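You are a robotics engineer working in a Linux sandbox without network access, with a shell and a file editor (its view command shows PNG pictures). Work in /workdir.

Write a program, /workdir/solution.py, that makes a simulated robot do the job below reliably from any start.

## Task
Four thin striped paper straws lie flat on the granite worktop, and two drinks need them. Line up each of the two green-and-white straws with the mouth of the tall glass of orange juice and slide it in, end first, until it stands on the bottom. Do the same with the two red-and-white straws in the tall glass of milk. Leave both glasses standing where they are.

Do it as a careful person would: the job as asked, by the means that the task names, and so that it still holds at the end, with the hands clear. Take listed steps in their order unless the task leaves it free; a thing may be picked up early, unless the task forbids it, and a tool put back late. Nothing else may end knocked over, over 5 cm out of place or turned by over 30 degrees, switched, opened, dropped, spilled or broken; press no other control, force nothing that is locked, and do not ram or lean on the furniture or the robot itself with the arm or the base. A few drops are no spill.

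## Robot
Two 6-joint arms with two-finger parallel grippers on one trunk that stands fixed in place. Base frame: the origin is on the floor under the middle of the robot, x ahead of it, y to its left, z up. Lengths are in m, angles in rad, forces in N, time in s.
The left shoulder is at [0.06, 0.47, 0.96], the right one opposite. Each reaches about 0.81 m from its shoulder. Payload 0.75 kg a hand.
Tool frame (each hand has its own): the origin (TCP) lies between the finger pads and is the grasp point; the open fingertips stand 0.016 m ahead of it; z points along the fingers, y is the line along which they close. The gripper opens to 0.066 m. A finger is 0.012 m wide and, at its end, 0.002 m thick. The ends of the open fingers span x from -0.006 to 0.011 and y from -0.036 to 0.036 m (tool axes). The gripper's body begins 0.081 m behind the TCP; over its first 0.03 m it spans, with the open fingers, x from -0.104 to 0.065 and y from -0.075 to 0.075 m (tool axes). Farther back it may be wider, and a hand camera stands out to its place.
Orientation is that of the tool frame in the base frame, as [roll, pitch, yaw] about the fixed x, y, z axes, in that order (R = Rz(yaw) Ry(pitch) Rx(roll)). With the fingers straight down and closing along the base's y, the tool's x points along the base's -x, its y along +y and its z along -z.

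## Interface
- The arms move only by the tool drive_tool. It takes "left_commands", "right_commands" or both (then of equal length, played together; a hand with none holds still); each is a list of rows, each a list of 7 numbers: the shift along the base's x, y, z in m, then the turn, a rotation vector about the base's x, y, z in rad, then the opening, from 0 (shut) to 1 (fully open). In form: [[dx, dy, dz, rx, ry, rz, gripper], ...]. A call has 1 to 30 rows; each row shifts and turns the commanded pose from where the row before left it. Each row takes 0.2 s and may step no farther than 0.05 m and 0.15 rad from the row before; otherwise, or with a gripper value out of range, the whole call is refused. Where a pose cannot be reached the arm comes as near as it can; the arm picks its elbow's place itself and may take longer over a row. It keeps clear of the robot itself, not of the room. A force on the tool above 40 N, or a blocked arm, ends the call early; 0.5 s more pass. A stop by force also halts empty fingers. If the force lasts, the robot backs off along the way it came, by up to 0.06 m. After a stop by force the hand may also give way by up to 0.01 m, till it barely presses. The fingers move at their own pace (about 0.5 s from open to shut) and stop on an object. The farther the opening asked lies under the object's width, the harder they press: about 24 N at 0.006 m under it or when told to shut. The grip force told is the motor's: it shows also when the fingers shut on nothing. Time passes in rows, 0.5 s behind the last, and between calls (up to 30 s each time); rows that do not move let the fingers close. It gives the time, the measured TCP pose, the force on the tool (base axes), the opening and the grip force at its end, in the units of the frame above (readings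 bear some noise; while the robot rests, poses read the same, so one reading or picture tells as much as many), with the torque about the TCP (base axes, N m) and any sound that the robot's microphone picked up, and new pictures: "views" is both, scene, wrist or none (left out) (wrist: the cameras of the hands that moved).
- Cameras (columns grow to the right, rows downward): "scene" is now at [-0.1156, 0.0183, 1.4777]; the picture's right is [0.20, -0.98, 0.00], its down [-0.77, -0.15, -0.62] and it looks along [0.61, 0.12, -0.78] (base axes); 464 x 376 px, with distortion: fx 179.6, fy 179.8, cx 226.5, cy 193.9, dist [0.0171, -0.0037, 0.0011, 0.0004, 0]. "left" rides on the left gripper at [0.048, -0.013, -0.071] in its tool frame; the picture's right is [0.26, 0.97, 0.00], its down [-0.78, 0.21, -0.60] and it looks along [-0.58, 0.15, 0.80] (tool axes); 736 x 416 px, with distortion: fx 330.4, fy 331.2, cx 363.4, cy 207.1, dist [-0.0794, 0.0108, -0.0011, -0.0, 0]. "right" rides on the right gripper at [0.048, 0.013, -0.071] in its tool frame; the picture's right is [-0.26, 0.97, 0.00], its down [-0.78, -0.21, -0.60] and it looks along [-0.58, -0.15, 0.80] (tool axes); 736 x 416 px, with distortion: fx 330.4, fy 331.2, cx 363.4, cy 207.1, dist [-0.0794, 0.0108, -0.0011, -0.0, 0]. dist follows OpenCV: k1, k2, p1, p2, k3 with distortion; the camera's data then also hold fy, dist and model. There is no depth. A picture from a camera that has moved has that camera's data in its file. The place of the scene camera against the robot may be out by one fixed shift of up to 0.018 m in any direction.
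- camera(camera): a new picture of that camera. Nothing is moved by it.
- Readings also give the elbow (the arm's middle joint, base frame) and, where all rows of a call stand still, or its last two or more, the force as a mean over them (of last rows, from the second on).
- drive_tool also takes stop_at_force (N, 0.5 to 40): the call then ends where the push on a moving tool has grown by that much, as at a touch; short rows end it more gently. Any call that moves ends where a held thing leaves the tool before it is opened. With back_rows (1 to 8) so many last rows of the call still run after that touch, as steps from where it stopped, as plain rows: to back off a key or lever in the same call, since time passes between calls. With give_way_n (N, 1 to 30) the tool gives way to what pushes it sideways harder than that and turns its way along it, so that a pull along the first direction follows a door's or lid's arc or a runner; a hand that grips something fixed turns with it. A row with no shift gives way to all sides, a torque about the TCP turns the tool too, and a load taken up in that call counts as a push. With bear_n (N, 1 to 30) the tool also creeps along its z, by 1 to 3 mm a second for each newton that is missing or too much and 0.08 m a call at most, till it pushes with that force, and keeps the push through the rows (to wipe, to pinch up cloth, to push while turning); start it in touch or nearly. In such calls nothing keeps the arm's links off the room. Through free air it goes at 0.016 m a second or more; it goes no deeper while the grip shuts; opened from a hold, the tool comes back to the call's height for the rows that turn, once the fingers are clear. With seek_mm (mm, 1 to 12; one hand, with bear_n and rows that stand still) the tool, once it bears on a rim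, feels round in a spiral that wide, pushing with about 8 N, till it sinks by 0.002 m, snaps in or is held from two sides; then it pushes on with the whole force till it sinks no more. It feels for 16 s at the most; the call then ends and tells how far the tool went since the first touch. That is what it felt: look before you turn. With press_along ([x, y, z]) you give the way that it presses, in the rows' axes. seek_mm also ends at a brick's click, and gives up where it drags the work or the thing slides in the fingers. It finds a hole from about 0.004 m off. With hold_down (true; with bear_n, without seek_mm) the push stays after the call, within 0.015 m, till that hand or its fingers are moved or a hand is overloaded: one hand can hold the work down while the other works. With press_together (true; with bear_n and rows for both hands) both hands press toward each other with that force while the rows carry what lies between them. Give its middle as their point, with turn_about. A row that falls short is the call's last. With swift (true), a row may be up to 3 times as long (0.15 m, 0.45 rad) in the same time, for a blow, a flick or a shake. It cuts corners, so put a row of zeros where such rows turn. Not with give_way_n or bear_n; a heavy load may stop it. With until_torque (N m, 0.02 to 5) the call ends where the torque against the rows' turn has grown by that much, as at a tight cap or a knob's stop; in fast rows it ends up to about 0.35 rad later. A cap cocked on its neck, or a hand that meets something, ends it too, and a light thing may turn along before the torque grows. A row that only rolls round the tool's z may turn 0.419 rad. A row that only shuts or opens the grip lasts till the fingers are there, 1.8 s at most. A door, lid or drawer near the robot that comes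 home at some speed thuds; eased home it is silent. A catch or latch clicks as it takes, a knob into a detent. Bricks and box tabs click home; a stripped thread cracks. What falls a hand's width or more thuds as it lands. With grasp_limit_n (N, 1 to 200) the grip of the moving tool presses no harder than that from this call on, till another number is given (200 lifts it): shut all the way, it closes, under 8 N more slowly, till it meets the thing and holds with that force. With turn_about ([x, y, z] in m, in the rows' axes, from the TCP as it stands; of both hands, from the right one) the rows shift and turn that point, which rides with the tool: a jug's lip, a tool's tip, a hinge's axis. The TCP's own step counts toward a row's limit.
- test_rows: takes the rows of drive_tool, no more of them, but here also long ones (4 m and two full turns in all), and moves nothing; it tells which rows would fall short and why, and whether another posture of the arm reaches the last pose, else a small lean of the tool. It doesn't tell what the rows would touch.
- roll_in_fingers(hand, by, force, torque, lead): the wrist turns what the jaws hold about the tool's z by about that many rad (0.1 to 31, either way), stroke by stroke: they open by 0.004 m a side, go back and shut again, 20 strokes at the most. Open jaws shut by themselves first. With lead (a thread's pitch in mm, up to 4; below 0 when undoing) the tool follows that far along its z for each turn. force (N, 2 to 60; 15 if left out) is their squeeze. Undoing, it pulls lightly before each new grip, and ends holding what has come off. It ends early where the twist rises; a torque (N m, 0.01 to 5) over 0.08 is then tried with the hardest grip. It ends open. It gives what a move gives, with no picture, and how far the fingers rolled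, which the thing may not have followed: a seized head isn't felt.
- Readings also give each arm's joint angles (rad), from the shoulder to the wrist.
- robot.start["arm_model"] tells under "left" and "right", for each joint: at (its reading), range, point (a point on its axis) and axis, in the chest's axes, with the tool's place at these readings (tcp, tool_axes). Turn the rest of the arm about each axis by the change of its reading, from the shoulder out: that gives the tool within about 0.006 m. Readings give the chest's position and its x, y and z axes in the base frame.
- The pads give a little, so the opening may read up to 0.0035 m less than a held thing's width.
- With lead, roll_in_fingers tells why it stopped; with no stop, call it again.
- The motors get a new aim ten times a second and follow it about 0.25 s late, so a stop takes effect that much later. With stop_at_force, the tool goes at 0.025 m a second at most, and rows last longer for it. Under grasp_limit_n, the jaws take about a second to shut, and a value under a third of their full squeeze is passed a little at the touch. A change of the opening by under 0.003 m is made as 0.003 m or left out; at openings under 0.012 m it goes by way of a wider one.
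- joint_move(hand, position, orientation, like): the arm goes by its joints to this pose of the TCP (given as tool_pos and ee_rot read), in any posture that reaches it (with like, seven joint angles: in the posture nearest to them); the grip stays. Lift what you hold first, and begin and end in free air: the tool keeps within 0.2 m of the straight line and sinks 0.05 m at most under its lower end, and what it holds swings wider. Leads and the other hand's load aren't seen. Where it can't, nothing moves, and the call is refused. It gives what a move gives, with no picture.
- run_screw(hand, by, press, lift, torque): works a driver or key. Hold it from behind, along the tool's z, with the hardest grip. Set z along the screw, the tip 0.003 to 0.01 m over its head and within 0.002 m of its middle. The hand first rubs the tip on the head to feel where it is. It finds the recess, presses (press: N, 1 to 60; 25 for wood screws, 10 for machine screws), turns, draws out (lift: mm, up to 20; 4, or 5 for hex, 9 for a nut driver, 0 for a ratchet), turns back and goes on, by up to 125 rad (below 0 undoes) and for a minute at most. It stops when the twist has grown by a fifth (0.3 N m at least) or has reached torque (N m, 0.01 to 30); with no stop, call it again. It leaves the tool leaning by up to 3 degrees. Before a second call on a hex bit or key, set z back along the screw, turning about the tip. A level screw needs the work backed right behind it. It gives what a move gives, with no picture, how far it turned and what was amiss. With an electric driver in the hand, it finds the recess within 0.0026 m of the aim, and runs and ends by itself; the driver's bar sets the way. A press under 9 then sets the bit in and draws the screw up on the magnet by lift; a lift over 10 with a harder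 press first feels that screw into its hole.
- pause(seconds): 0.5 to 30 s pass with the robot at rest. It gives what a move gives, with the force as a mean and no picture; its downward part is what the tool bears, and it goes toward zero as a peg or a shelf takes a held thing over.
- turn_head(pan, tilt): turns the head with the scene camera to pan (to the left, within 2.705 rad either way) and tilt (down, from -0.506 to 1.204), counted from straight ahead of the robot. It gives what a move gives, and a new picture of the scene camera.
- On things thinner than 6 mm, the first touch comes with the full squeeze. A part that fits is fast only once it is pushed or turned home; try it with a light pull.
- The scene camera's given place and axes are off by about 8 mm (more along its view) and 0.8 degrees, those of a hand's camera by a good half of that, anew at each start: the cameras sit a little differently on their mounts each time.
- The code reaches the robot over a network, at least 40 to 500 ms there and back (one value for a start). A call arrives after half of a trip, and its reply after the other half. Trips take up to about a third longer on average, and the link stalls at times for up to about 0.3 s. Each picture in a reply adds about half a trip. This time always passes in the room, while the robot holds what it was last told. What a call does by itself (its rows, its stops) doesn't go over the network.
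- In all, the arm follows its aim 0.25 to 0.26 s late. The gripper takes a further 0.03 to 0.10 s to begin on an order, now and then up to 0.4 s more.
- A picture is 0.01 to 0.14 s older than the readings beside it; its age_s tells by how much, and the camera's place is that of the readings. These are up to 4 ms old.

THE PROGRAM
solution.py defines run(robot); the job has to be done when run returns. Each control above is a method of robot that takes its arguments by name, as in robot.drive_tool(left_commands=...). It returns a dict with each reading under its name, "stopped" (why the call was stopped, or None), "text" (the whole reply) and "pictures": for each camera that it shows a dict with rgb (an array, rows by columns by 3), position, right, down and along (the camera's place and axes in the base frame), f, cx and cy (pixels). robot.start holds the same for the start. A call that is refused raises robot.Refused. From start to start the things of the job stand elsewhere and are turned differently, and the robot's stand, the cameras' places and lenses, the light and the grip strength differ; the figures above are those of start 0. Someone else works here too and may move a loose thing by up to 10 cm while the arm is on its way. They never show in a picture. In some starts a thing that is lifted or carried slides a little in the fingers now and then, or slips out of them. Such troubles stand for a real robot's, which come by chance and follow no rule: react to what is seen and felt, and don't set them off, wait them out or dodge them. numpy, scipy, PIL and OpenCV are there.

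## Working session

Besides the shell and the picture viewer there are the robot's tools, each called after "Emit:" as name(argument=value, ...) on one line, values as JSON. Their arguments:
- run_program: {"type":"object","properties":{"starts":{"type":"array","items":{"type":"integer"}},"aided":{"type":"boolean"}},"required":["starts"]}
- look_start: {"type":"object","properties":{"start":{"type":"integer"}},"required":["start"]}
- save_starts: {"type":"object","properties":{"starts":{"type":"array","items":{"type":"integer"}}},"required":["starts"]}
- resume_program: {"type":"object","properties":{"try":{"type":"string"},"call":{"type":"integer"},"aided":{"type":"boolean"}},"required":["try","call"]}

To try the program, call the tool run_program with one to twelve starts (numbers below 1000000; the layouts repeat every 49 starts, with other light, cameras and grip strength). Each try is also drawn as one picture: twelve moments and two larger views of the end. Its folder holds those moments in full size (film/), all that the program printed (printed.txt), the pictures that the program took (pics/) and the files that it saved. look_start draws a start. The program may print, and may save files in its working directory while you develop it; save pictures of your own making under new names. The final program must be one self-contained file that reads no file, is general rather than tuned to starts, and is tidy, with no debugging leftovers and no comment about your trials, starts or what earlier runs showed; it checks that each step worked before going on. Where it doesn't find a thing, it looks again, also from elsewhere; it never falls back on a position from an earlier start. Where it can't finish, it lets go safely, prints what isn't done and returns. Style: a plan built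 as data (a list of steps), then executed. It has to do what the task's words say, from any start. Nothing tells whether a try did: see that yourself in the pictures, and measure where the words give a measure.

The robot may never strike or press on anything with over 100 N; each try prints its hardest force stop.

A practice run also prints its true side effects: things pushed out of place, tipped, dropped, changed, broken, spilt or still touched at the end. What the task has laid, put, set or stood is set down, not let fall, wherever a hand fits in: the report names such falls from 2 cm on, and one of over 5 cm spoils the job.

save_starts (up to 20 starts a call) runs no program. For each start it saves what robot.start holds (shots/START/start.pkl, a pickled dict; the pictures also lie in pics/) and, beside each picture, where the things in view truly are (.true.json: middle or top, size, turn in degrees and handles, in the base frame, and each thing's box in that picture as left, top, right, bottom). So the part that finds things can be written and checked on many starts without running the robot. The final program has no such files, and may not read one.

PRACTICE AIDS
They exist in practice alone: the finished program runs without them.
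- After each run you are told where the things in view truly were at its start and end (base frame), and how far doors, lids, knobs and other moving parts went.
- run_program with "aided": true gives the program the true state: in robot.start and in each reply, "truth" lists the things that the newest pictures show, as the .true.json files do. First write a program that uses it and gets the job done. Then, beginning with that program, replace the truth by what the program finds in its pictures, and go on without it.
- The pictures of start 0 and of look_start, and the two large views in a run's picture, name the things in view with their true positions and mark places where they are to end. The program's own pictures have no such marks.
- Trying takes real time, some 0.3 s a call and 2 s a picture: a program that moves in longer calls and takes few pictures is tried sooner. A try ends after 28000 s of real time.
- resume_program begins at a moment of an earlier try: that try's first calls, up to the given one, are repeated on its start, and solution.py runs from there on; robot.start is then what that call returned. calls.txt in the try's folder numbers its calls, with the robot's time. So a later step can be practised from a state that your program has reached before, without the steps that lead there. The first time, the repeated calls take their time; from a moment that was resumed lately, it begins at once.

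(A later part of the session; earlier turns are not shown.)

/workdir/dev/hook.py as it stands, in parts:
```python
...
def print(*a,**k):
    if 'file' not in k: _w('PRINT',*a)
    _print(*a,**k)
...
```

```bash
cd /workdir && cat > dev/t33.py <<'EOF'
import sys,glob,re
for d in sorted(glob.glob('/workdir/runs/%s_start*'%sys.argv[1])):
    print(d.split('/')[-1])
    L=open(d+'/dev.txt').read().split('\n');out=None
    for l in L:
        if 'FEEL_DOWN' in l and out is None: out=[];la=None
        r=re.search(r'#(\d+) (\w) p \[(.*?)\] lag \[(.*?)\].*F (\S+) op ([\d.]+)/([\d.]+)/([\d.]+)',l)
        if r and out is not None:
            z=float(r[3].split()[2]);lag=float(r[4].split()[2])
            out.append(('<%s>'%r[6] if r[6]!=la else '')+'%.1f/%.0f/%s'%((z-.9)*1e3,lag,r[5]));la=r[6]
        if ('PRINT' in l or 'LINE_UP' in l) and out: print('   ',' '.join(out[:24]),'...',out[-3]);out=None
EOF
python dev/t33.py 026 | head -40; python - <<'EOF'
import pickle
EV,_=pickle.load(open('/workdir/runs/026_start21/log.pkl','rb'))
print(EV[217][2]['text']);print(EV[221][2]['text'])
EOF
```

```text
026_start21
    <26.0>26.2/-16/3 24.2/-14/2 17.8/-16/3 18.0/-12/-1 20.7/-5/-0 20.8/-1/-5 17.6/-0/-4 17.6/4/6 17.4/7/9 17.5/4/1 <13.0>17.3/4/3 <6.3>17.3/4/3 17.3/4/3 <13.0>17.6/4/1 <6.3>17.3/4/-1 <13.0>17.2/4/1 <6.3>17.2/4/2 <13.0>17.2/4/6 <6.3>17.2/4/1 17.2/4/2 <13.0>17.3/4/1 <6.3>17.3/4/8 <13.0>17.4/4/-6 <6.3>17.5/4/1 ... <5.1>17.5/4/1
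    <26.0>20.8/-1/-2 19.6/2/4 19.6/6/13 19.6/1/2 <13.0>19.2/1/2 17.6/3/7 17.5/7/4 17.6/11/10 17.5/15/6 17.4/19/9 17.4/23/22 17.4/15/14 <6.3>16.8/15/16 16.8/15/16 <13.0>17.7/16/0 <6.3>17.7/16/-1 <13.0>17.7/16/-0 <6.3>17.7/16/-0 17.7/16/0 <13.0>17.7/16/-0 <6.3>17.7/16/1 17.7/16/-0 <13.0>17.7/16/1 <6.3>17.7/16/-1 ... <13.0>20.3/18/4
    <26.0>26.3/15/7 22.4/15/6 18.4/15/7 16.4/17/13 16.4/21/22 16.3/13/6 <13.0>16.2/13/4 <6.3>16.2/13/2 16.2/13/1 <13.0>16.2/13/2 <6.3>16.2/13/4 <13.0>16.2/13/3 <6.3>16.1/12/7 <13.0>16.1/12/5 <6.3>16.1/12/3 16.1/12/5 <13.0>16.1/12/5 <6.3>16.1/12/4 <13.0>16.1/12/5 <6.3>16.1/12/4 <13.0>16.1/12/5 <6.3>16.1/12/4 <13.0>16.4/13/9 <6.3>16.3/13/5 ... <5.1>16.1/12/2
    <26.0>25.1/-12/-0 24.7/-9/-2 23.2/-6/2 22.3/-3/5 21.7/0/3 21.6/4/5 17.6/4/3 14.2/5/11 14.1/9/17 14.1/3/6 <13.0>14.3/3/-0 <6.3>14.3/3/0 <13.0>14.3/3/6 <6.3>14.0/2/5 <13.0>14.1/2/8 <6.3>14.4/3/7 14.4/3/7 <13.0>14.2/3/0 <6.3>14.2/3/6 14.2/3/5 <13.0>14.2/3/8 <6.3>14.3/3/4 <13.0>14.4/3/-0 <6.3>14.4/3/6 ... <13.0>14.2/3/8
026_start28
    <26.0>26.1/1/-2 22.4/1/6 17.6/1/8 17.4/4/15 17.5/-1/4 <13.0>17.4/-1/2 16.6/2/12 16.5/6/12 16.6/2/2 <6.3>16.4/2/4 <13.0>16.5/2/6 <6.3>16.5/2/3 <13.0>16.3/2/8 <6.3>16.3/2/-3 16.4/2/-2 <13.0>16.3/2/7 <6.3>16.8/2/1 <13.0>16.7/2/-1 <6.3>16.6/2/1 <13.0>16.3/2/6 <6.3>16.6/2/-3 <13.0>16.4/2/7 <6.3>16.7/2/-4 16.8/2/-2 ... <5.7>16.0/1/4
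    <26.0>24.2/6/7 20.8/6/7 15.9/5/9 15.8/9/18 15.9/3/-0 <13.0>15.8/3/-0 <6.3>15.8/3/2 <13.0>15.7/3/8 <6.3>15.8/3/4 <13.0>15.8/3/-0 <6.3>15.9/3/0 <13.0>15.9/3/-1 <6.3>15.9/3/-0 15.9/3/-1 <13.0>16.2/4/-2 <6.3>16.2/4/-1 <13.0>16.2/4/-1 <6.3>16.2/4/-1 <13.0>16.2/4/-0 <6.3>16.2/4/-0 <13.0>16.3/4/0 <6.3>16.2/4/0 <13.0>16.3/4/-2 <6.3>16.3/4/-0 ... <13.0>17.0/4/1
    <26.0>24.3/8/7 20.1/7/6 17.6/9/10 17.4/13/19 17.5/6/2 <13.0>17.3/6/6 <6.3>17.4/6/4 17.4/6/4 <13.0>17.7/6/5 <6.3>17.5/6/2 <13.0>17.5/6/6 <6.3>17.5/6/3 <13.0>17.5/6/6 <6.3>17.5/6/6 <13.0>17.5/6/7 <6.3>17.5/6/5 <13.0>17.5/6/6 <6.3>17.6/6/6 <13.0>17.5/6/6 <6.3>17.5/6/5 17.5/6/6 <13.0>17.5/6/6 <6.3>17.6/6/5 <13.0>17.5/6/6 ... <13.0>17.3/6/8
    <26.0>21.2/-0/0 21.1/3/6 21.1/7/12 21.1/3/6 <13.0>20.2/2/2 20.2/6/5 20.1/10/10 20.0/14/10 20.0/18/12 19.9/22/18 20.0/16/9 <6.3>19.7/15/8 19.7/15/8 <13.0>19.9/15/8 <6.3>19.4/15/12 19.4/15/12 <13.0>20.1/16/8 <6.3>19.4/15/11 <13.0>20.2/16/12 <6.3>19.5/15/10 <13.0>20.1/16/7 <6.3>19.5/15/13 19.5/15/14 <13.0>20.1/16/11 ... <13.0>19.9/16/12
026_start31
    <26.0>20.4/-1/-2 19.9/3/6 18.6/5/4 18.6/9/11 18.6/6/2 <13.0>17.2/4/0 17.1/8/8 17.1/12/14 17.1/7/3 <6.3>16.3/6/13 16.3/6/12 <13.0>17.1/7/7 <6.3>16.1/6/15 <13.0>17.2/7/4 <6.3>16.2/6/3 <13.0>17.3/7/7 <6.3>16.2/6/6 <13.0>17.3/7/7 <6.3>16.4/6/2 16.4/6/3 <13.0>16.9/7/12 <6.3>16.3/6/10 <13.0>16.9/7/2 <6.3>16.4/6/15 ... <13.0>17.1/7/10
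    <26.0>24.5/6/6 20.9/7/6 16.6/6/6 14.7/8/9 14.7/12/14 14.7/8/6 <13.0>14.4/7/8 <6.3>14.5/7/5 14.5/7/5 <13.0>14.9/8/8 <6.3>14.6/8/9 14.6/8/8 <13.0>14.7/8/7 <6.3>14.5/7/7 14.6/8/7 <13.0>14.8/8/7 <6.3>14.5/7/7 14.5/7/9 <13.0>14.9/8/6 <6.3>14.6/8/10 14.6/8/9 <13.0>14.9/8/8 <6.3>14.6/8/11 14.6/8/10 ... <13.0>14.8/8/7
    <26.0>24.8/2/-3 22.9/4/6 20.1/5/6 16.0/5/5 13.8/7/8 13.7/11/18 13.7/5/-0 <13.0>13.7/5/5 <6.3>13.7/5/5 <13.0>13.7/5/5 <6.3>13.7/5/-2 <13.0>13.7/5/1 <6.3>13.7/5/1 13.6/5/2 <13.0>13.7/5/1 <6.3>13.7/5/2 <13.0>13.7/5/2 <6.3>13.6/5/5 <13.0>13.6/5/4 <6.3>13.6/5/6 13.7/5/6 <13.0>13.7/5/5 <6.3>13.7/5/5 <13.0>13.7/5/5 ... <5.1>13.6/5/5
    <26.0>27.5/11/6 23.4/11/6 18.2/10/4 14.9/10/6 13.9/13/15 13.9/17/18 14.0/11/10 <13.0>14.0/11/9 <6.3>14.1/11/4 14.1/11/3 <13.0>14.0/11/3 <6.3>13.9/11/5 <13.0>14.1/11/1 <6.3>13.8/11/4 13.8/11/5 <13.0>14.0/11/1 <6.3>13.9/11/4 13.9/11/5 <13.0>13.7/11/12 <6.3>13.8/11/4 13.8/11/4 <13.0>13.7/11/11 <6.3>13.8/11/5 13.8/11/4 ... <13.0>13.9/11/9
026_start40
    <26.0>22.6/6/5 18.7/6/5 14.4/6/6 13.4/9/16 13.4/4/-1 <13.0>13.5/4/1 <6.3>13.5/4/2 <13.0>13.6/4/-0 <6.3>13.4/4/6 <13.0>13.4/4/4 <6.3>13.5/4/4 <13.0>13.4/4/5 <6.3>13.4/4/4 13.4/4/4 <13.0>13.4/4/5 <6.3>13.5/4/2 <13.0>13.5/4/4 <6.3>13.5/4/4 13.5/4/4 <13.0>13.4/4/3 <6.3>13.5/4/4 13.4/4/4 <13.0>13.4/4/4 <6.3>13.6/4/3 ... <13.0>13.4/4/4
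    <26.0>23.5/7/5 19.5/7/5 15.7/7/6 13.5/9/12 13.6/13/19 13.6/6/4 <13.0>13.4/6/3 <6.3>13.3/6/4 <13.0>13.3/6/5 <6.3>13.3/6/5 13.3/6/5 <13.0>13.1/6/11 <6.3>13.3/6/4 <13.0>13.2/6/5 <6.3>13.4/6/5 <13.0>13.4/6/4 <6.3>13.5/6/4 13.4/6/6 <13.0>13.5/6/5 <6.3>13.4/6/3 <13.0>13.4/6/4 <6.3>13.3/6/4 13.3/6/4 <13.0>13.2/6/9 ... <5.1>13.3/6/4
    <26.0>24.2/10/6 20.3/10/6 16.8/10/7 16.3/14/19 16.4/7/-0 <13.0>16.3/7/-0 <6.3>16.3/7/5 <13.0>16.3/7/6 <6.3>16.3/7/5 <13.0>16.3/7/5 <6.3>16.3/7/5 <13.0>16.3/7/6 <6.3>16.3/7/2 <13.0>16.3/7/6 <6.3>16.3/7/3 <13.0>16.3/7/4 <6.3>16.3/7/2 <13.0>16.3/7/5 <6.3>16.3/7/3 <13.0>16.5/7/5 <6.3>16.5/7/3 <13.0>16.5/7/4 <6.3>16.5/7/3 <13.0>16.5/7/3 ... <13.0>16.5/7/5
    <26.0>24.0/7/6 20.3/7/6 18.3/9/8 18.2/13/8 18.1/17/16 18.2/11/7 <13.0>18.3/11/6 <6.3>18.3/11/8 18.3/11/10 <13.0>18.3/11/7 <6.3>18.2/11/9 18.2/11/8 <13.0>18.2/11/12 <6.3>18.3/11/10 18.3/11/10 <13.0>18.4/12/9 <6.3>18.3/11/9 18.3/11/9 <13.0>18.4/12/11 <6.3>18.2/11/10 18.2/11/10 <13.0>18.3/11/8 <6.3>18.2/11/10 <13.0>18.1/11/14 ... <5.1>18.1/11/12
026_start5
    <26.0>26.0/4/3 21.1/3/4 18.0/4/6 13.3/3/5 13.0/7/16 13.1/2/6 <13.0>13.2/2/4 <6.3>13.2/2/6 13.2/2/6 <13.0>13.1/2/3 <6.3>13.1/2/8 13.1/2/7 <13.0>13.0/1/7 <6.3>13.1/2/1 13.1/2/1 <13.0>13.0/1/10 <6.3>13.0/1/11 13.0/1/10 <13.0>13.1/2/3 <6.3>13.1/2/6 13.1/2/6 <13.0>13.1/2/5 <6.3>13.0/1/8 <13.0>13.0/1/9 ... <13.0>13.0/1/8
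    <26.0>22.5/7/7 18.0/7/7 14.4/7/8 14.3/11/18 14.3/5/1 <13.0>14.2/5/4 <6.3>14.1/5/2 <13.0>14.1/4/5 <6.3>14.2/5/7 <13.0>14.3/5/9 <6.3>14.1/4/4 14.1/4/4 <13.0>14.1/4/10 <6.3>14.1/4/6 <13.0>14.3/5/5 <6.3>14.2/5/6 <13.0>14.4/5/9 <6.3>14.3/5/5 <13.0>14.3/5/6 <6.3>14.2/5/7 <13.0>14.4/5/10 <6.3>14.0/4/7 <13.0>14.3/5/9 <6.3>14.3/5/5 ... 14.3/5/5
    <26.0>23.2/11/6 20.0/12/7 16.3/12/12 16.2/16/20 16.3/9/3 <13.0>16.2/9/4 <6.3>16.2/9/5 <13.0>16.4/9/6 <6.3>16.3/9/7 <13.0>16.3/9/9 <6.3>16.3/9/7 <13.0>16.2/9/9 <6.3>16.2/9/8 <13.0>16.3/9/6 <6.3>16.2/9/7 <13.0>16.3/9/4 <6.3>16.3/9/6 <13.0>16.3/9/9 <6.3>16.2/9/7 <13.0>16.3/9/5 <6.3>16.2/9/6 <13.0>16.3/9/7 <6.3>16.3/9/6 <13.0>16.4/9/10 ... <13.0>16.3/9/10
    <26.0>24.3/8/6 22.5/10/6 16.6/8/1 16.1/11/9 16.1/15/13 16.1/11/4 <13.0>16.2/11/3 <6.3>16.3/11/3 <13.0>16.3/11/4 <6.3>16.1/11/11 <13.0>16.2/11/14 <6.3>16.2/11/3 <13.0>16.2/11/4 <6.3>16.3/11/12 <13.0>16.1/11/11 <6.3>16.1/11/14 16.1/11/12 <13.0>16.1/11/2 <6.3>16.3/11/6 16.3/11/6 <13.0>16.1/11/4 <6.3>16.1/11/6 16.1/11/6 <13.0>16.3/11/8 ... <13.0>16.1/11/6
026_start8
    <26.0>27.2/6/5 22.1/4/5 18.8/5/8 17.0/7/16 16.9/11/17 17.0/5/4 <13.0>17.0/5/4 <6.3>17.0/5/-1 17.0/5/0 <13.0>17.1/5/-0 <6.3>17.3/5/2 17.2/5/4 <13.0>17.3/5/-1 <6.3>17.1/5/-0 <13.0>17.0/5/3 <6.3>17.2/5/-4 <13.0>17.5/6/1 <6.3>17.4/6/-2 <13.0>17.4/6/0 <6.3>17.1/5/0 <13.0>17.4/6/0 <6.3>17.3/5/2 17.3/5/3 <13.0>17.2/5/-2 ... <13.0>21.7/10/0
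    <26.0>29.4/5/6 25.6/5/8 21.8/5/6 16.7/4/6 16.8/8/17 16.9/2/7 <13.0>16.9/2/-1 <6.3>16.9/2/4 <13.0>17.0/2/2 <6.3>17.0/2/3 <13.0>17.0/2/2 <6.3>17.1/2/1 <13.0>17.2/3/-1 <6.3>17.0/2/4 <13.0>17.3/3/2 <6.3>17.1/2/-4 <13.0>17.3/3/2 <6.3>17.3/3/1 <13.0>17.4/3/0 <6.3>16.9/2/3 <13.0>17.0/2/2 <6.3>17.3/3/-4 <13.0>17.5/3/2 <6.3>17.5/3/2 ... <5.1>17.2/3/2
    <26.0>23.1/-2/-2 23.1/2/-1 23.0/6/3 23.0/10/10 22.9/6/8 <13.0>20.5/3/9 20.3/7/14 20.4/2/4 <6.3>19.4/1/-2 <13.0>20.7/3/1 <6.3>19.2/1/-0 <13.0>20.6/3/6 <6.3>20.2/2/6 <13.0>20.3/2/6 <6.3>19.9/2/0 19.9/2/2 <13.0>20.8/3/5 <6.3>19.3/1/9 <13.0>20.3/2/12 <6.3>19.5/2/2 <13.0>20.4/2/8 <6.3>19.4/1/0 <13.0>20.7/3/8 <6.3>20.3/2/4 ... <13.0>20.7/3/3
    <26.0>24.4/6/7 18.5/4/3 16.6/6/8 16.6/10/17 16.7/4/5 <13.0>16.7/4/2 <6.3>16.6/4/3 <13.0>16.6/4/5 <6.3>16.6/4/7 <13.0>16.7/4/5 <6.3>16.6/4/4 16.6/4/3 <13.0>16.7/4/7 <6.3>16.7/4/1 <13.0>16.5/4/10 <6.3>16.5/4/10 16.5/4/8 <13.0>16.6/4/5 <6.3>16.6/4/8 <13.0>16.6/4/1 <6.3>16.6/4/5 <13.0>16.7/4/4 <6.3>16.3/3/12 16.3/3/12 ... 16.6/4/2
t: 253.5
left_tool_pos: [0.4338, 0.026, 0.9209]
left_ee_rot: [-2.873, 0.194, -3.042]
left_contact_force: [1.2, -4.6, 21.6]
left_wrist_torque: [0.57, 0.51, 0.02]
left_opening: 0.0127
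left_grasp_force: 0.4
left_joint angles: [0.871, 0.616, 0.0, 1.157, -0.002, 1.038, 0.944]
left_elbow: [0.2029, 0.2999, 1.17]
right_tool_pos: [0.2325, -0.4998, 1.2096]
right_ee_rot: [-3.133, 0.055, -3.136]
right_contact_force: [3.8, -0.7, 2.0]
right_wrist_torque: [0.0, -0.19, 0.07]
right_opening: 0.0659
right_grasp_force: 0.1
right_joint angles: [-0.173, -0.499, 0.0, 1.518, 0.002, 2.068, -0.178]
right_elbow: [-0.0299, -0.4539, 1.252]
left joints allow a turn about the tool's z of: [4.014, -2.094]
chest position: [-0.0001, 0.0002, 0.9599]
chest axes: [[1.0, 0.0, 0.0004], [0.0, 1.0, -0.0001], [-0.0004, 0.0001, 1.0]]
head pan, tilt: [0.005, 0.623]
t: 257.8
left_tool_pos: [0.4337, 0.0265, 0.9212]
left_ee_rot: [-2.874, 0.192, -3.044]
left_contact_force: [1.1, -0.6, 0.3]
left_mean force: [-2.48, 2.77, -1.06]
left_wrist_torque: [-0.14, -0.04, 0.01]
left_opening: 0.0127
left_grasp_force: 0.1
left_joint angles: [0.871, 0.616, 0.0, 1.157, -0.002, 1.042, 0.942]
left_elbow: [0.203, 0.3, 1.171]
right_tool_pos: [0.2322, -0.4999, 1.2097]
right_ee_rot: [-3.133, 0.055, -3.138]
right_contact_force: [4.3, 0.8, 2.1]
right_mean force: [3.54, 0.05, 1.75]
right_wrist_torque: [0.05, -0.13, 0.04]
right_opening: 0.0659
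right_grasp_force: 0.0
right_joint angles: [-0.173, -0.501, 0.0, 1.518, 0.002, 2.068, -0.178]
right_elbow: [-0.0299, -0.4539, 1.252]
left joints allow a turn about the tool's z of: [4.014, -2.094]
chest position: [0.0002, 0.0001, 0.9599]
chest axes: [[1.0, 0.0, 0.0], [0.0, 1.0, 0.0], [0.0, 0.0, 1.0]]
head pan, tilt: [0.005, 0.623]
```

```bash
cd /workdir && for r in 026_start21 026_start28 024_start1 024_start31 024_start22; do echo $r; grep -A1 -E "^ *[0-9.]+ PARK" runs/$r/dev.txt | grep -E "#[0-9]+ [lr] p" | awk '{$1=$1};1' | sed 's/op .*q/q/' | cut -c1-150 | sort -k3,3 -s | head -24; done; grep -n "out of reach" runs/026_start28/dev.txt runs/024_start1/dev.txt runs/024_start31/dev.txt | cut -c1-400
```

```text
026_start21
14.2 #7 l p [0.2669 0.3854 1.1962] lag [-3.7 4.4 6.7] [-1.1 0.3 0. ] F -11 q [-0.37 -0.38 1.48 -0.02 1.98 -0.33]
37.2 #18 l p [0.2326 0.5059 1.2062] lag [4.6 3.6 6.8] [-1.2 -0.3 -0.5] F 10 q [ 0.23 -0.49 1.53 -0.03 2.07 0.23]
312.0 #272 l p [0.2325 0.5035 1.2062] lag [5.7 1.6 8.3] [-1.2 -0.4 -0.1] F 10 q [ 0.23 -0.49 1.52 -0.05 2.08 0.22]
66.0 #30 r p [ 0.2401 -0.4966 1.2057] lag [6. 0.7 5.4] [ 1.1 -0.2 0.6] F 11 q [-0.21 -0.49 1.53 0.07 2.04 -0.23]
234.9 #199 r p [ 0.2415 -0.4944 1.2103] lag [ 6.9 3.3 11.7] [-0. -1.3 0.7] F 10 q [-0.18 -0.49 1.51 0.05 2.04 -0.21]
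462.6 #437 r p [ 0.2376 -0.4932 1.1982] lag [ 3. 4.1 -0.7] [-0.4 0.6 0.8] F -10 q [-0.16 -0.51 1.56 0.04 2.03 -0.2 ]
026_start28
13.6 #7 l p [0.2681 0.3836 1.192 ] lag [-2.5 2.6 2.5] [-0.8 0.2 -0.1] F -13 q [-0.38 -0.38 1.5 -0.02 1.97 -0.34]
38.1 #18 l p [0.2327 0.5036 1.2042] lag [4.7 1.3 4.8] [-0.9 0.1 -0.5] F 11 q [ 0.21 -0.5 1.54 -0.02 2.06 0.21]
178.1 #119 l p [0.2326 0.5015 1.202 ] lag [3.2 1.6 3.3] [ 1.1 1.7 -0.1] F 11 q [ 0.17 -0.49 1.54 0.02 2.07 0.18]
386.8 #332 l p [0.2315 0.4993 1.1968] lag [ 2.6 -0.4 -2.6] [ 1.1 2.6 -0.1] F -10 q [ 0.16 -0.49 1.56 0.02 2.07 0.17]
67.6 #30 r p [ 0.2301 -0.5097 1.209 ] lag [ 4.6 -1.6 6.2] [ 1.1 -0.1 0.8] F 10 q [-0.2 -0.49 1.52 -0.04 2.08 -0.19]
591.7 #542 r p [ 0.2326 -0.5095 1.202 ] lag [ 3.8 -0.9 1.5] [1.2 0.5 0.2] F -10 q [-0.2 -0.49 1.55 -0.04 2.06 -0.18]
024_start1
9.3 #3 l p [0.2677 0.3848 1.1967] lag [-2.9 3.8 7.2] [-0.9 0. 0.2] F -7 q [-0.38 -0.38 1.48 -0.02 1.98 -0.34]
34.6 #14 l p [0.2335 0.5038 1.2069] lag [5.5 1.5 7.5] [-1.2 -0.1 -0.7] F 8 q [ 0.22 -0.49 1.52 -0.03 2.07 0.22]
95.9 #47 l p [0.5459 0.0256 1.259 ] lag [-1.6 -1.9 3.8] [1.2 0.5 0.7] F 4 q [-0.62 0.43 0.94 -1.08 0.49 -2.09]
132.2 #78 l p [0.233 0.5032 1.2021] lag [5.8 1.2 4.7] [-1.7 -0.2 -0.1] F 7 q [ 0.23 -0.5 1.54 -0.05 2.06 0.18]
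184.3 #110 l p [0.5416 0.0355 1.2602] lag [1.8 1.5 5.7] [ 1.3 -0.1 1.6] F 4 q [-0.57 0.41 0.99 -1.33 0.58 -1.85]
221.4 #141 l p [0.2289 0.5013 1.2026] lag [ 2.3 -0.6 5.6] [-1.9 0.2 -0. ] F -5 q [ 0.23 -0.5 1.54 -0.05 2.08 0.17]
453.1 #279 l p [0.2344 0.505 1.2044] lag [6.1 2.4 7.3] [-1.7 -0.1 -0.7] F 8 q [ 0.24 -0.49 1.52 -0.05 2.07 0.2 ]
482.0 #293 l p [0.2323 0.504 1.2036] lag [4.5 1.5 6.2] [-1.7 -0.2 0. ] F 10 q [ 0.23 -0.49 1.53 -0.05 2.07 0.18]
508.7 #306 l p [0.233 0.5025 1.2052] lag [5.2 0.3 7.9] [-1.6 0. -0.1] F 9 q [ 0.22 -0.49 1.52 -0.04 2.08 0.17]
540.2 #321 l p [0.2321 0.5042 1.2056] lag [4.3 2. 8.4] [-1.2 -0.3 -0.4] F 8 q [ 0.23 -0.49 1.52 -0.04 2.07 0.19]
571.4 #336 l p [0.2327 0.5032 1.2053] lag [4.9 1.2 8.4] [-1.5 -0.1 -0.4] F 9 q [ 0.23 -0.49 1.52 -0.04 2.08 0.18]
601.0 #350 l p [0.2322 0.5038 1.2048] lag [4.6 1.7 7.8] [-1.3 0.1 -0.5] F 9 q [ 0.23 -0.49 1.52 -0.04 2.08 0.19]
626.9 #362 l p [0.2338 0.5034 1.2051] lag [5.3 1.2 8.8] [-1.5 -0.2 -0.3] F 8 q [ 0.23 -0.49 1.52 -0.04 2.07 0.18]
66.3 #26 r p [ 0.2353 -0.4979 1.2007] lag [ 4.4 -0.4 3.6] [ 0.9 -0.2 0.5] F 12 q [-0.22 -0.51 1.55 0.07 2.04 -0.27]
135.6 #79 r p [ 0.2336 -0.4973 1.2032] lag [ 3.4 -0.5 5.8] [ 1.1 -0.2 0.3] F 12 q [-0.23 -0.51 1.54 0.07 2.05 -0.27]
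225.6 #142 r p [ 0.2351 -0.4973 1.2018] lag [ 5. -0.7 3.3] [ 1.2 -0.1 0.1] F 7 q [-0.23 -0.5 1.54 0.08 2.05 -0.26]
237.6 #150 r p [ 0.2338 -0.4964 1.1981] lag [ 3.6 0.4 -0.4] [1.1 0.9 0.4] F -10 q [-0.22 -0.5 1.56 0.07 2.05 -0.26]
250.4 #158 r p [ 0.2339 -0.4985 1.202 ] lag [ 3.7 -1.7 3.3] [ 0.9 -0.1 -0.1] F 11 q [-0.23 -0.5 1.55 0.07 2.05 -0.27]
265.1 #167 r p [ 0.2346 -0.4977 1.2038] lag [ 4.3 -0.8 4.9] [ 0.7 -0. 0.5] F 10 q [-0.22 -0.5 1.54 0.06 2.06 -0.27]
278.5 #176 r p [ 0.2314 -0.499 1.1983] lag [ 0.9 -2. -0.7] [0.9 0.9 0.3] F -11 q [-0.23 -0.51 1.56 0.07 2.05 -0.28]
291.8 #184 r p [ 0.2362 -0.4968 1.2033] lag [5.8 0.3 4. ] [ 0.8 -0.5 -0.3] F 11 q [-0.21 -0.5 1.54 0.07 2.04 -0.25]
307.3 #194 r p [ 0.2339 -0.5003 1.2056] lag [ 3.5 -3.1 6.5] [-1. 0. 0.2] F 11 q [-0.2 -0.5 1.53 0.03 2.06 -0.26]
321.8 #203 r p [ 0.2355 -0.5004 1.2025] lag [ 5.1 -3.2 3.4] [-0.7 0.8 0.6] F -10 q [-0.2 -0.49 1.54 0.03 2.06 -0.27]
336.7 #212 r p [ 0.2347 -0.4997 1.2064] lag [ 4.3 -2.5 7.3] [-0.7 0.1 -0.4] F 11 q [-0.2 -0.5 1.53 0.04 2.06 -0.25]
024_start31
8.7 #3 l p [0.2685 0.3854 1.1938] lag [-2.1 4.4 4.3] [-0.8 -0.1 0. ] F -10 q [-0.37 -0.38 1.49 -0.01 1.97 -0.33]
32.1 #14 l p [0.2328 0.5044 1.2037] lag [4.8 2.1 4.3] [-0.9 0.1 -0.8] F 10 q [ 0.22 -0.5 1.54 -0.02 2.06 0.22]
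85.0 #44 l p [0.6517 0.1565 1.2552] lag [2.1 0.4 1.3] [0.1 1.3 0.9] F 2 q [-0.63 0.49 0.91 1.33 0.52 1.87]
120.5 #78 l p [0.2346 0.5034 1.2012] lag [6.3 1.3 3.5] [-0.8 0.3 -0.2] F 9 q [ 0.21 -0.49 1.54 -0.03 2.06 0.25]
150.9 #98 l p [0.6609 0.1554 1.251 ] lag [ 1. -3.2 -3.8] [0.9 1. 0.5] F 5 q [-0.34 0.54 0.8 -1.17 0.56 -2.03]
182.4 #128 l p [0.233 0.5013 1.2007] lag [ 4.8 -0.7 3.2] [-1.2 -0.2 -0.2] F 9 q [ 0.21 -0.5 1.55 -0.04 2.05 0.25]
337.9 #261 l p [0.2359 0.5029 1.2 ] lag [6.8 0.8 1.9] [-1.3 0.3 0. ] F 10 q [ 0.22 -0.49 1.55 -0.04 2.05 0.25]
597.5 #481 l p [0.2342 0.5022 1.1996] lag [4.9 0.1 1.7] [-1.5 0.2 -0.1] F 9 q [ 0.22 -0.5 1.55 -0.04 2.05 0.26]
676.2 #544 l p [0.2349 0.5031 1.1994] lag [5.8 1. 1.6] [-0.8 0.3 -0.4] F 9 q [ 0.21 -0.49 1.55 -0.03 2.05 0.26]
757.8 #604 l p [0.2354 0.5016 1.1987] lag [ 6.3 -0.2 1. ] [-1.2 0.1 -0.2] F 9 q [ 0.21 -0.5 1.55 -0.04 2.05 0.25]
818.3 #651 l p [0.2361 0.5029 1.1999] lag [6.9 1.1 2.2] [-1.3 0.2 0. ] F 9 q [ 0.22 -0.49 1.55 -0.04 2.05 0.25]
61.4 #26 r p [ 0.2351 -0.4997 1.2038] lag [ 4.8 -2.3 6.8] [1.1 0.1 0.5] F 8 q [-0.23 -0.49 1.53 0.07 2.06 -0.25]
124.9 #79 r p [ 0.2348 -0.4994 1.2062] lag [ 5.7 -2.4 7. ] [ 1.5 -0.1 0.5] F 9 q [-0.24 -0.49 1.52 0.08 2.07 -0.25]
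186.8 #129 r p [ 0.2345 -0.4966 1.2043] lag [5.6 0.3 5.5] [ 1.3 -0.2 0.1] F 8 q [-0.22 -0.49 1.53 0.08 2.07 -0.23]
213.2 #151 r p [ 0.2359 -0.4971 1.209 ] lag [7.2 0.2 9.9] [ 1.7 0.8 -0.3] F 8 q [-0.23 -0.47 1.5 0.08 2.1 -0.22]
262.7 #201 r p [ 0.2358 -0.4968 1.2089] lag [7.2 0.5 9.9] [ 1.6 0.7 -0.2] F 8 q [-0.22 -0.47 1.5 0.08 2.09 -0.22]
296.6 #228 r p [ 0.6187 -0.038 1.2758] lag [ 0.4 -2.3 23.3] [1.1 0.2 2.2] F 4 q [ 0.77 0.68 0.56 -1.15 0.43 -2.06]
332.8 #260 r p [ 0.2313 -0.5006 1.2235] lag [ 3.5 -3.1 25.6] [-2.8 1.2 -1.2] F 10 q [-0.16 -0.46 1.43 -0.01 2.14 -0.19]
391.6 #311 r p [ 0.2307 -0.5008 1.2249] lag [ 3. -3.3 27.1] [-2.8 1.4 -1.6] F 9 q [-0.16 -0.46 1.42 -0.02 2.15 -0.18]
423.6 #340 r p [ 0.23 -0.4999 1.2242] lag [ 2.4 -2.4 26.4] [-2.7 1.4 -1.6] F 9 q [-0.16 -0.46 1.43 -0.01 2.15 -0.18]
452.5 #362 r p [ 0.2302 -0.5006 1.2246] lag [ 2.6 -3.1 26.7] [-2.7 1.3 -1.2] F 9 q [-0.16 -0.46 1.43 -0.01 2.15 -0.19]
490.6 #398 r p [ 0.2318 -0.4994 1.2246] lag [ 4.2 -1.9 26.9] [-2.7 1.3 -1.6] F 9 q [-0.15 -0.45 1.42 -0.01 2.15 -0.17]
518.5 #419 r p [ 0.2295 -0.5018 1.2237] lag [ 1.9 -4.4 26. ] [-2.5 1.4 -1.2] F 9 q [-0.17 -0.46 1.43 -0.01 2.15 -0.2 ]
548.5 #446 r p [ 0.2324 -0.4998 1.2239] lag [ 4.8 -2.3 26. ] [-2.7 1.5 -1.6] F 8 q [-0.15 -0.45 1.42 -0.01 2.15 -0.17]
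024_start22
8.6 #3 l p [0.2666 0.3851 1.193 ] lag [-4. 4.1 3.5] [-0.5 0.2 0.3] F -10 q [-0.38 -0.38 1.5 -0.01 1.97 -0.34]
32.7 #14 l p [0.2334 0.5043 1.2048] lag [5.4 2. 5.4] [-0.7 0.2 -0.5] F 10 q [ 0.21 -0.49 1.53 -0.01 2.07 0.21]
85.1 #43 l p [0.6146 0.2192 1.2569] lag [-1.6 2. 1.5] [1. 0.7 0.5] F 6 q [-0.28 0.23 1.23 -1.19 0.49 -1.96]
119.0 #73 l p [0.2368 0.4981 1.197 ] lag [ 4.7 1.3 -1.7] [-1.2 0.7 -0.1] F -8 q [ 0.23 -0.5 1.56 -0.09 2.04 0.22]
153.4 #93 l p [0.6142 0.2115 1.2576] lag [-0.8 0.3 2.1] [-0.5 1.2 0.8] F 6 q [-0.6 0.26 1.16 1.15 0.57 2. ]
188.6 #124 l p [0.2346 0.5012 1.1968] lag [ 2.7 4.5 -1.5] [-0.7 0.7 -0.1] F -8 q [ 0.24 -0.5 1.57 -0.07 2.04 0.24]
222.7 #147 l p [0.5621 0.0592 1.2561] lag [-0.7 0.3 1.9] [-0.3 1.3 0.7] F 5 q [-0.84 0.39 1.06 1.41 0.51 1.76]
256.2 #176 l p [0.2367 0.5004 1.1999] lag [4.7 3.2 2.1] [-0.4 0.2 -0.2] F 10 q [ 0.23 -0.5 1.55 -0.07 2.04 0.23]
367.1 #262 l p [0.2382 0.498 1.2027] lag [5.5 1.1 4.4] [-0.9 -0.2 -0.3] F 9 q [ 0.23 -0.49 1.54 -0.08 2.05 0.22]
63.1 #26 r p [ 0.2336 -0.5014 1.2063] lag [ 5.7 -2.4 6.8] [ 1.1 -0.1 0.9] F 9 q [-0.24 -0.5 1.53 0.07 2.06 -0.23]
123.9 #74 r p [ 0.233 -0.5015 1.2028] lag [ 4.7 -2.5 4.9] [ 1.6 -0.2 0. ] F 9 q [-0.25 -0.5 1.54 0.08 2.06 -0.22]
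193.3 #125 r p [ 0.2308 -0.5018 1.2042] lag [ 2.5 -2.9 6.6] [ 1.6 -0.1 0.3] F 9 q [-0.25 -0.51 1.54 0.08 2.06 -0.23]
260.5 #177 r p [ 0.2339 -0.4995 1.2034] lag [ 5.4 -0.4 5.8] [1.6 0. 0.1] F 9 q [-0.24 -0.5 1.53 0.08 2.06 -0.21]
291.8 #202 r p [ 0.2348 -0.502 1.2053] lag [ 6.3 -2.9 8.1] [ 1.1 -0.2 -0.2] F 10 q [-0.24 -0.5 1.52 0.07 2.06 -0.22]
320.2 #222 r p [0.5553 0.0035 1.2552] lag [-1.1 0.6 5. ] [-1.4 0.4 -0.7] F 6 q [0.62 0.58 0.73 1.18 0.55 2.03]
363.9 #261 r p [ 0.2346 -0.4997 1.2042] lag [ 6.2 -0.6 7.5] [ 1.6 -0.1 -0. ] F 9 q [-0.24 -0.5 1.53 0.08 2.06 -0.21]
runs/026_start28/dev.txt:152: 169.7 PRINT green the left arm stopped: out of reach
runs/024_start1/dev.txt:451: 303.4 PRINT stand red straw 1 in the milk: the right arm stopped: out of reach
runs/024_start1/dev.txt:676: 429.1 PRINT stand red straw 2 in the milk: the right arm stopped: out of reach
runs/024_start1/dev.txt:813: 521.4 PRINT see both red straws in the milk: the right arm stopped: out of reach
runs/024_start31/dev.txt:471: 291.3 PRINT stand red straw 1 in the milk: the right arm stopped: out of reach
runs/024_start31/dev.txt:1131: 659.6 PRINT see both red straws in the milk: the right arm stopped: out of reach
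runs/024_start31/dev.txt:1367: 833.9 PRINT see both red straws in the milk: the right arm stopped: out of reach
runs/024_start31/dev.txt:1395: 846.1 PRINT take the hands clear: the right arm stopped: out of reach
runs/024_start31/dev.txt:1400: 846.9 PRINT take the hands clear: the right arm stopped: out of reach
runs/024_start31/dev.txt:1405: 847.7 PRINT take the hands clear: the right arm stopped: out of reach
runs/024_start31/dev.txt:1410: 848.5 PRINT take the hands clear: the right arm stopped: out of reach
runs/024_start31/dev.txt:1415: 849.3 PRINT take the hands clear: the right arm stopped: out of reach
runs/024_start31/dev.txt:1420: 850.1 PRINT take the hands clear: the right arm stopped: out of reach
runs/024_start31/dev.txt:1425: 850.9 PRINT take the hands clear: the right arm stopped: out of reach
```

```bash
cd /workdir && wc -l src/*.py && cat build.sh && cat src/a_geometry.py src/b_arm.py
```

```text
  141 src/a_geometry.py
   75 src/b_arm.py
  276 src/c_views.py
  215 src/d_find.py
  299 src/e_plan.py
  472 src/f_job.py
 1478 total
#!/bin/sh
cd /workdir; cat src/*.py > solution.py; [ "$1" = final ] || cat dev/hook.py >> solution.py; python -m py_compile solution.py && wc -l solution.py
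"""Stand the green straws in the orange juice and the red straws in the milk.

The hand cameras first map the worktop; the grain of the granite ties their
pictures together and shows how far each joint reads off.  Each straw is then
pinched near one end, measured in the fingers, lined up with the mouth of its
glass, slid down until it meets the bottom, and let go.
"""
import copy
import functools
import itertools
from dataclasses import dataclass

import cv2
import numpy as np
from scipy.spatial.transform import Rotation

# Sizes of the things (m).  Heights are over the floor.
TOP = 0.900
STRAW_LENGTH, STRAW_RADIUS, STRIPE_PITCH = 0.197, 0.003, 0.00888
GLASS_RADIUS, RIM_RADIUS, BORE_RADIUS = 0.033, 0.031, 0.029
BOTTOM, LEVEL, OVER_DRINK, RIM = TOP + 0.014, TOP + 0.060, TOP + 0.070, TOP + 0.150
CLUTTER_HEIGHT = 0.07
DRINKS = {"green": "juice", "red": "milk"}

UP = np.array([0.0, 0.0, 1.0])
DOWN = np.diag([-1.0, 1.0, -1.0])


class Trouble(Exception):
    """A step did not work out; the text says how."""


# ---------------------------------------------------------------- geometry

def unit(v):
    return v / np.maximum(np.linalg.norm(v, axis=-1, keepdims=True), 1e-12)


def turn(vector):
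    """Rotation matrices for rotation vectors."""
    vector = np.asarray(vector, float)
    return Rotation.from_rotvec(vector.reshape(-1, 3)).as_matrix().reshape(vector.shape + (3,))


def turn_between(start, end):
    """Rotation vector that takes the axes `start` to the axes `end`."""
    return Rotation.from_matrix(end @ np.swapaxes(start, -1, -2)).as_rotvec()


def about(axis, angle):
    """Rotation matrices about the x (0), y (1) or z (2) axis."""
    angle = np.asarray(angle, float)
    i, j = (axis + 1) % 3, (axis + 2) % 3
    matrix = np.zeros(angle.shape + (3, 3))
    matrix[..., axis, axis] = 1
    matrix[..., i, i] = matrix[..., j, j] = np.cos(angle)
    matrix[..., j, i] = np.sin(angle)
    matrix[..., i, j] = -np.sin(angle)
    return matrix


def heading(angle):
    """Level unit vectors."""
    return np.stack([np.cos(angle), np.sin(angle), np.zeros_like(angle)], -1)


def along(ends, count):
    """Evenly spaced points from ends[0] to ends[1]."""
    return np.linspace(ends[0], ends[1], count)


def distance_to_segment(points, ends):
    span = ends[1] - ends[0]
    share = np.clip((points - ends[0]) @ span / (span @ span), 0, 1)
    return np.linalg.norm(points - ends[0] - share[..., None] * span, axis=-1)


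# ---------------------------------------------------------------- the arms' build

SIDE = {"left": 1, "right": -1}
SHOULDER = {hand: np.array([0.06, 0.47 * side, 0.96]) for hand, side in SIDE.items()}
UPPER_ARM, FOREARM, HAND_LENGTH = np.array([0.0595, 0.0, 0.3]), 0.3, 0.2
FULL_OPENING, FINGERTIP = 0.066, 0.016
GRIP = np.array([0.002, 0.0, FINGERTIP - STRAW_RADIUS])  # a pinched straw passes through here
# Joint ranges, kept off the stops, the stretched elbow and the straight wrist.
JOINT_LOW = np.array([-2.9, -1.7, 0.42, -2.9, 0.30, -2.9])
JOINT_HIGH = np.array([2.9, 1.17, 2.9, 2.9, 2.13, 2.9])


def forward(hand, joints):
    """TCP position, tool axes, elbow and wrist for joint angles (..., 6)."""
    q = np.moveaxis(np.asarray(joints, float), -1, 0)
    axes = about(2, q[0]) @ about(1, q[1])
    elbow = SHOULDER[hand] + axes @ UPPER_ARM
    axes = axes @ about(1, q[2])
    wrist = elbow + FOREARM * axes[..., 2]
    axes = axes @ about(2, q[3]) @ about(1, q[4]) @ about(2, q[5])
    return wrist + HAND_LENGTH * axes[..., 2], axes, elbow, wrist


def inverse(hand, position, axes):
    """Joint angles (elbow up, wrist bent forward) for tool poses."""
    x, y, z = np.moveaxis(position - HAND_LENGTH * axes[..., 2] - SHOULDER[hand], -1, 0)
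    upper, crank = np.linalg.norm(UPPER_ARM), np.arctan2(UPPER_ARM[0], UPPER_ARM[2])
    cosine = (x * x + y * y + z * z - upper ** 2 - FOREARM ** 2) / (2 * upper * FOREARM)
    bend = np.arccos(np.clip(cosine, -1, 1))
    swing = np.arctan2(y, x)
    lift = np.arctan2(np.hypot(x, y), z) - crank - np.arctan2(
        FOREARM * np.sin(bend), upper + FOREARM * np.cos(bend))
    rest = np.swapaxes(about(2, swing) @ about(1, lift + bend + crank), -1, -2) @ axes
    return np.stack([swing, lift, bend + crank, np.arctan2(rest[..., 1, 2], rest[..., 0, 2]),
                     np.arccos(np.clip(rest[..., 2, 2], -1, 1)),
                     np.arctan2(rest[..., 2, 1], -rest[..., 2, 0])], -1)


def within_range(joints):
    return np.all((joints > JOINT_LOW) & (joints < JOINT_HIGH), axis=-1)


def hand_balls(opening):
    """Balls (x, y, z, radius in the tool frame) that enclose fingers, gripper and cameras."""
    balls = [(0.052, 0, -0.082, 0.026), (-0.085, 0, -0.11, 0.036), (-0.045, 0, -0.12, 0.03),
             (0, 0, -0.14, 0.04), (0, 0, -0.18, 0.04), (0, 0, -0.21, 0.04)]
    finger = [(0.002, 0.001, 0.009, 0.008), (0.002, 0.005, -0.008, 0.013), (0, 0.009, -0.028, 0.02),
              (-0.012, 0.013, -0.052, 0.02), (0.012, 0.013, -0.052, 0.02),
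              (-0.015, 0.016, -0.072, 0.022), (0.015, 0.016, -0.072, 0.022)]
    for side in (-1, 1):
        balls += [(x, side * (opening / 2 + y), z, radius) for x, y, z, radius in finger]
        balls += [(x, side * y, -0.098, 0.024) for x in (-0.015, 0.015) for y in (0.02, 0.055)]
    return np.array(balls)


def behind_finger(eye, rays, opening):
    """Which rays from the hand's camera (both in the tool frame) meet a finger."""
    hidden = np.zeros(rays.shape[:-1], bool)
    for depth in np.arange(0.01, 0.125, 0.003):
        x, y, z = np.moveaxis(eye + depth * rays, -1, 0)
        back, out = FINGERTIP + 0.002 - z, np.abs(y) - opening / 2
        hidden |= ((back > 0) & (np.abs(x - 0.002) < 0.009 + 0.27 * back)
                   & (out > 0.05 * back - 0.002) & (out < 0.006 + 0.4 * back))
    return hidden


class Arm:
    """One arm with its camera, and what is known of the errors of their readings."""

    # Spread of the errors: six joint zeros, camera shift and turn, shoulder shift.
    ERROR_SPREAD = np.array([0.02, 0.02, 0.02, 0.05, 0.05, 0.07] + [0.004] * 3 + [0.008] * 3
                            + [0.002] * 3)

    def __init__(self, hand, start):
        self.hand = hand
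        self.errors = np.zeros(15)
        self.update(start)
        self.sent = self.read
        self.asked_opening = self.opening
        position, axes = self.read
        eye, eye_axes = camera_pose(start["pictures"][hand])
        self.mount = (eye - position) @ axes, axes.T @ eye_axes
        self.lens = Lens(start["pictures"][hand])
        self.load = None

    def update(self, reply):
        self.read = (np.array(reply[self.hand + "_tool_pos"], float),
                     Rotation.from_euler("xyz", reply[self.hand + "_ee_rot"]).as_matrix())
        self.opening, self.squeeze = reply[self.hand + "_opening"], reply[self.hand + "_grasp_force"]
        self.upward_force = reply[self.hand + "_contact_force"][2]

    @property
    def joints(self):
        """True joint angles now."""
        return inverse(self.hand, *self.read) + self.errors[:6]

    def pose(self, joints=None):
        """True tool pose, now or at these true joint angles."""
        position, axes, _, _ = forward(self.hand, self.joints if joints is None else joints)
        return position + self.errors[12:], axes

    def solve(self, position, axes):
        """True joint angles for true tool poses."""
        return inverse(self.hand, position - self.errors[12:], axes)

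    def reaches(self, joints):
        return within_range(joints - self.errors[:6])

    def true_mount(self, errors=None):
        errors = self.errors if errors is None else errors
        return self.mount[0] + errors[6:9], turn(errors[9:12]) @ self.mount[1]

    def camera(self, read_joints, errors=None):
        """True camera pose at these joint readings."""
        errors = self.errors if errors is None else errors
        position, axes, _, _ = forward(self.hand, read_joints + errors[:6])
        eye, eye_axes = self.true_mount(errors)
        return position + axes @ eye + errors[12:], axes @ eye_axes

    def finger_mask(self, opening):
        """Which of the lens's coarse rays the fingers hide."""
        eye, eye_axes = self.true_mount()
        rays = self.lens.rays @ eye_axes.T
        hidden = behind_finger(eye, rays, opening)
        if self.load is not None:
            # A pinched straw shows between the fingertips, however narrow the gap.
            x, y, _ = np.moveaxis(eye + rays * (GRIP[2] - eye[2]) / rays[..., 2:], -1, 0)
            hidden &= ~((rays[..., 2] > 0) & (x > -0.02) & (np.abs(y) < 0.008))
        return hidden

    def balls(self, joints, opening):
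        """Centres and radii of balls that enclose the hand and the arm."""
        position, axes, elbow, wrist = forward(self.hand, joints)
        hand = hand_balls(opening)
        centres = position[..., None, :] + hand[:, :3] @ np.swapaxes(axes, -1, -2)
        links = [elbow + share * (wrist - elbow) for share in np.arange(0, 1, 0.15)]
        links += [elbow + share * (SHOULDER[self.hand] - elbow) for share in (0.2, 0.4)]
        return (np.concatenate([centres, np.stack(links, -2)], -2) + self.errors[12:],
                np.r_[hand[:, 3], [0.045] * len(links)])
```

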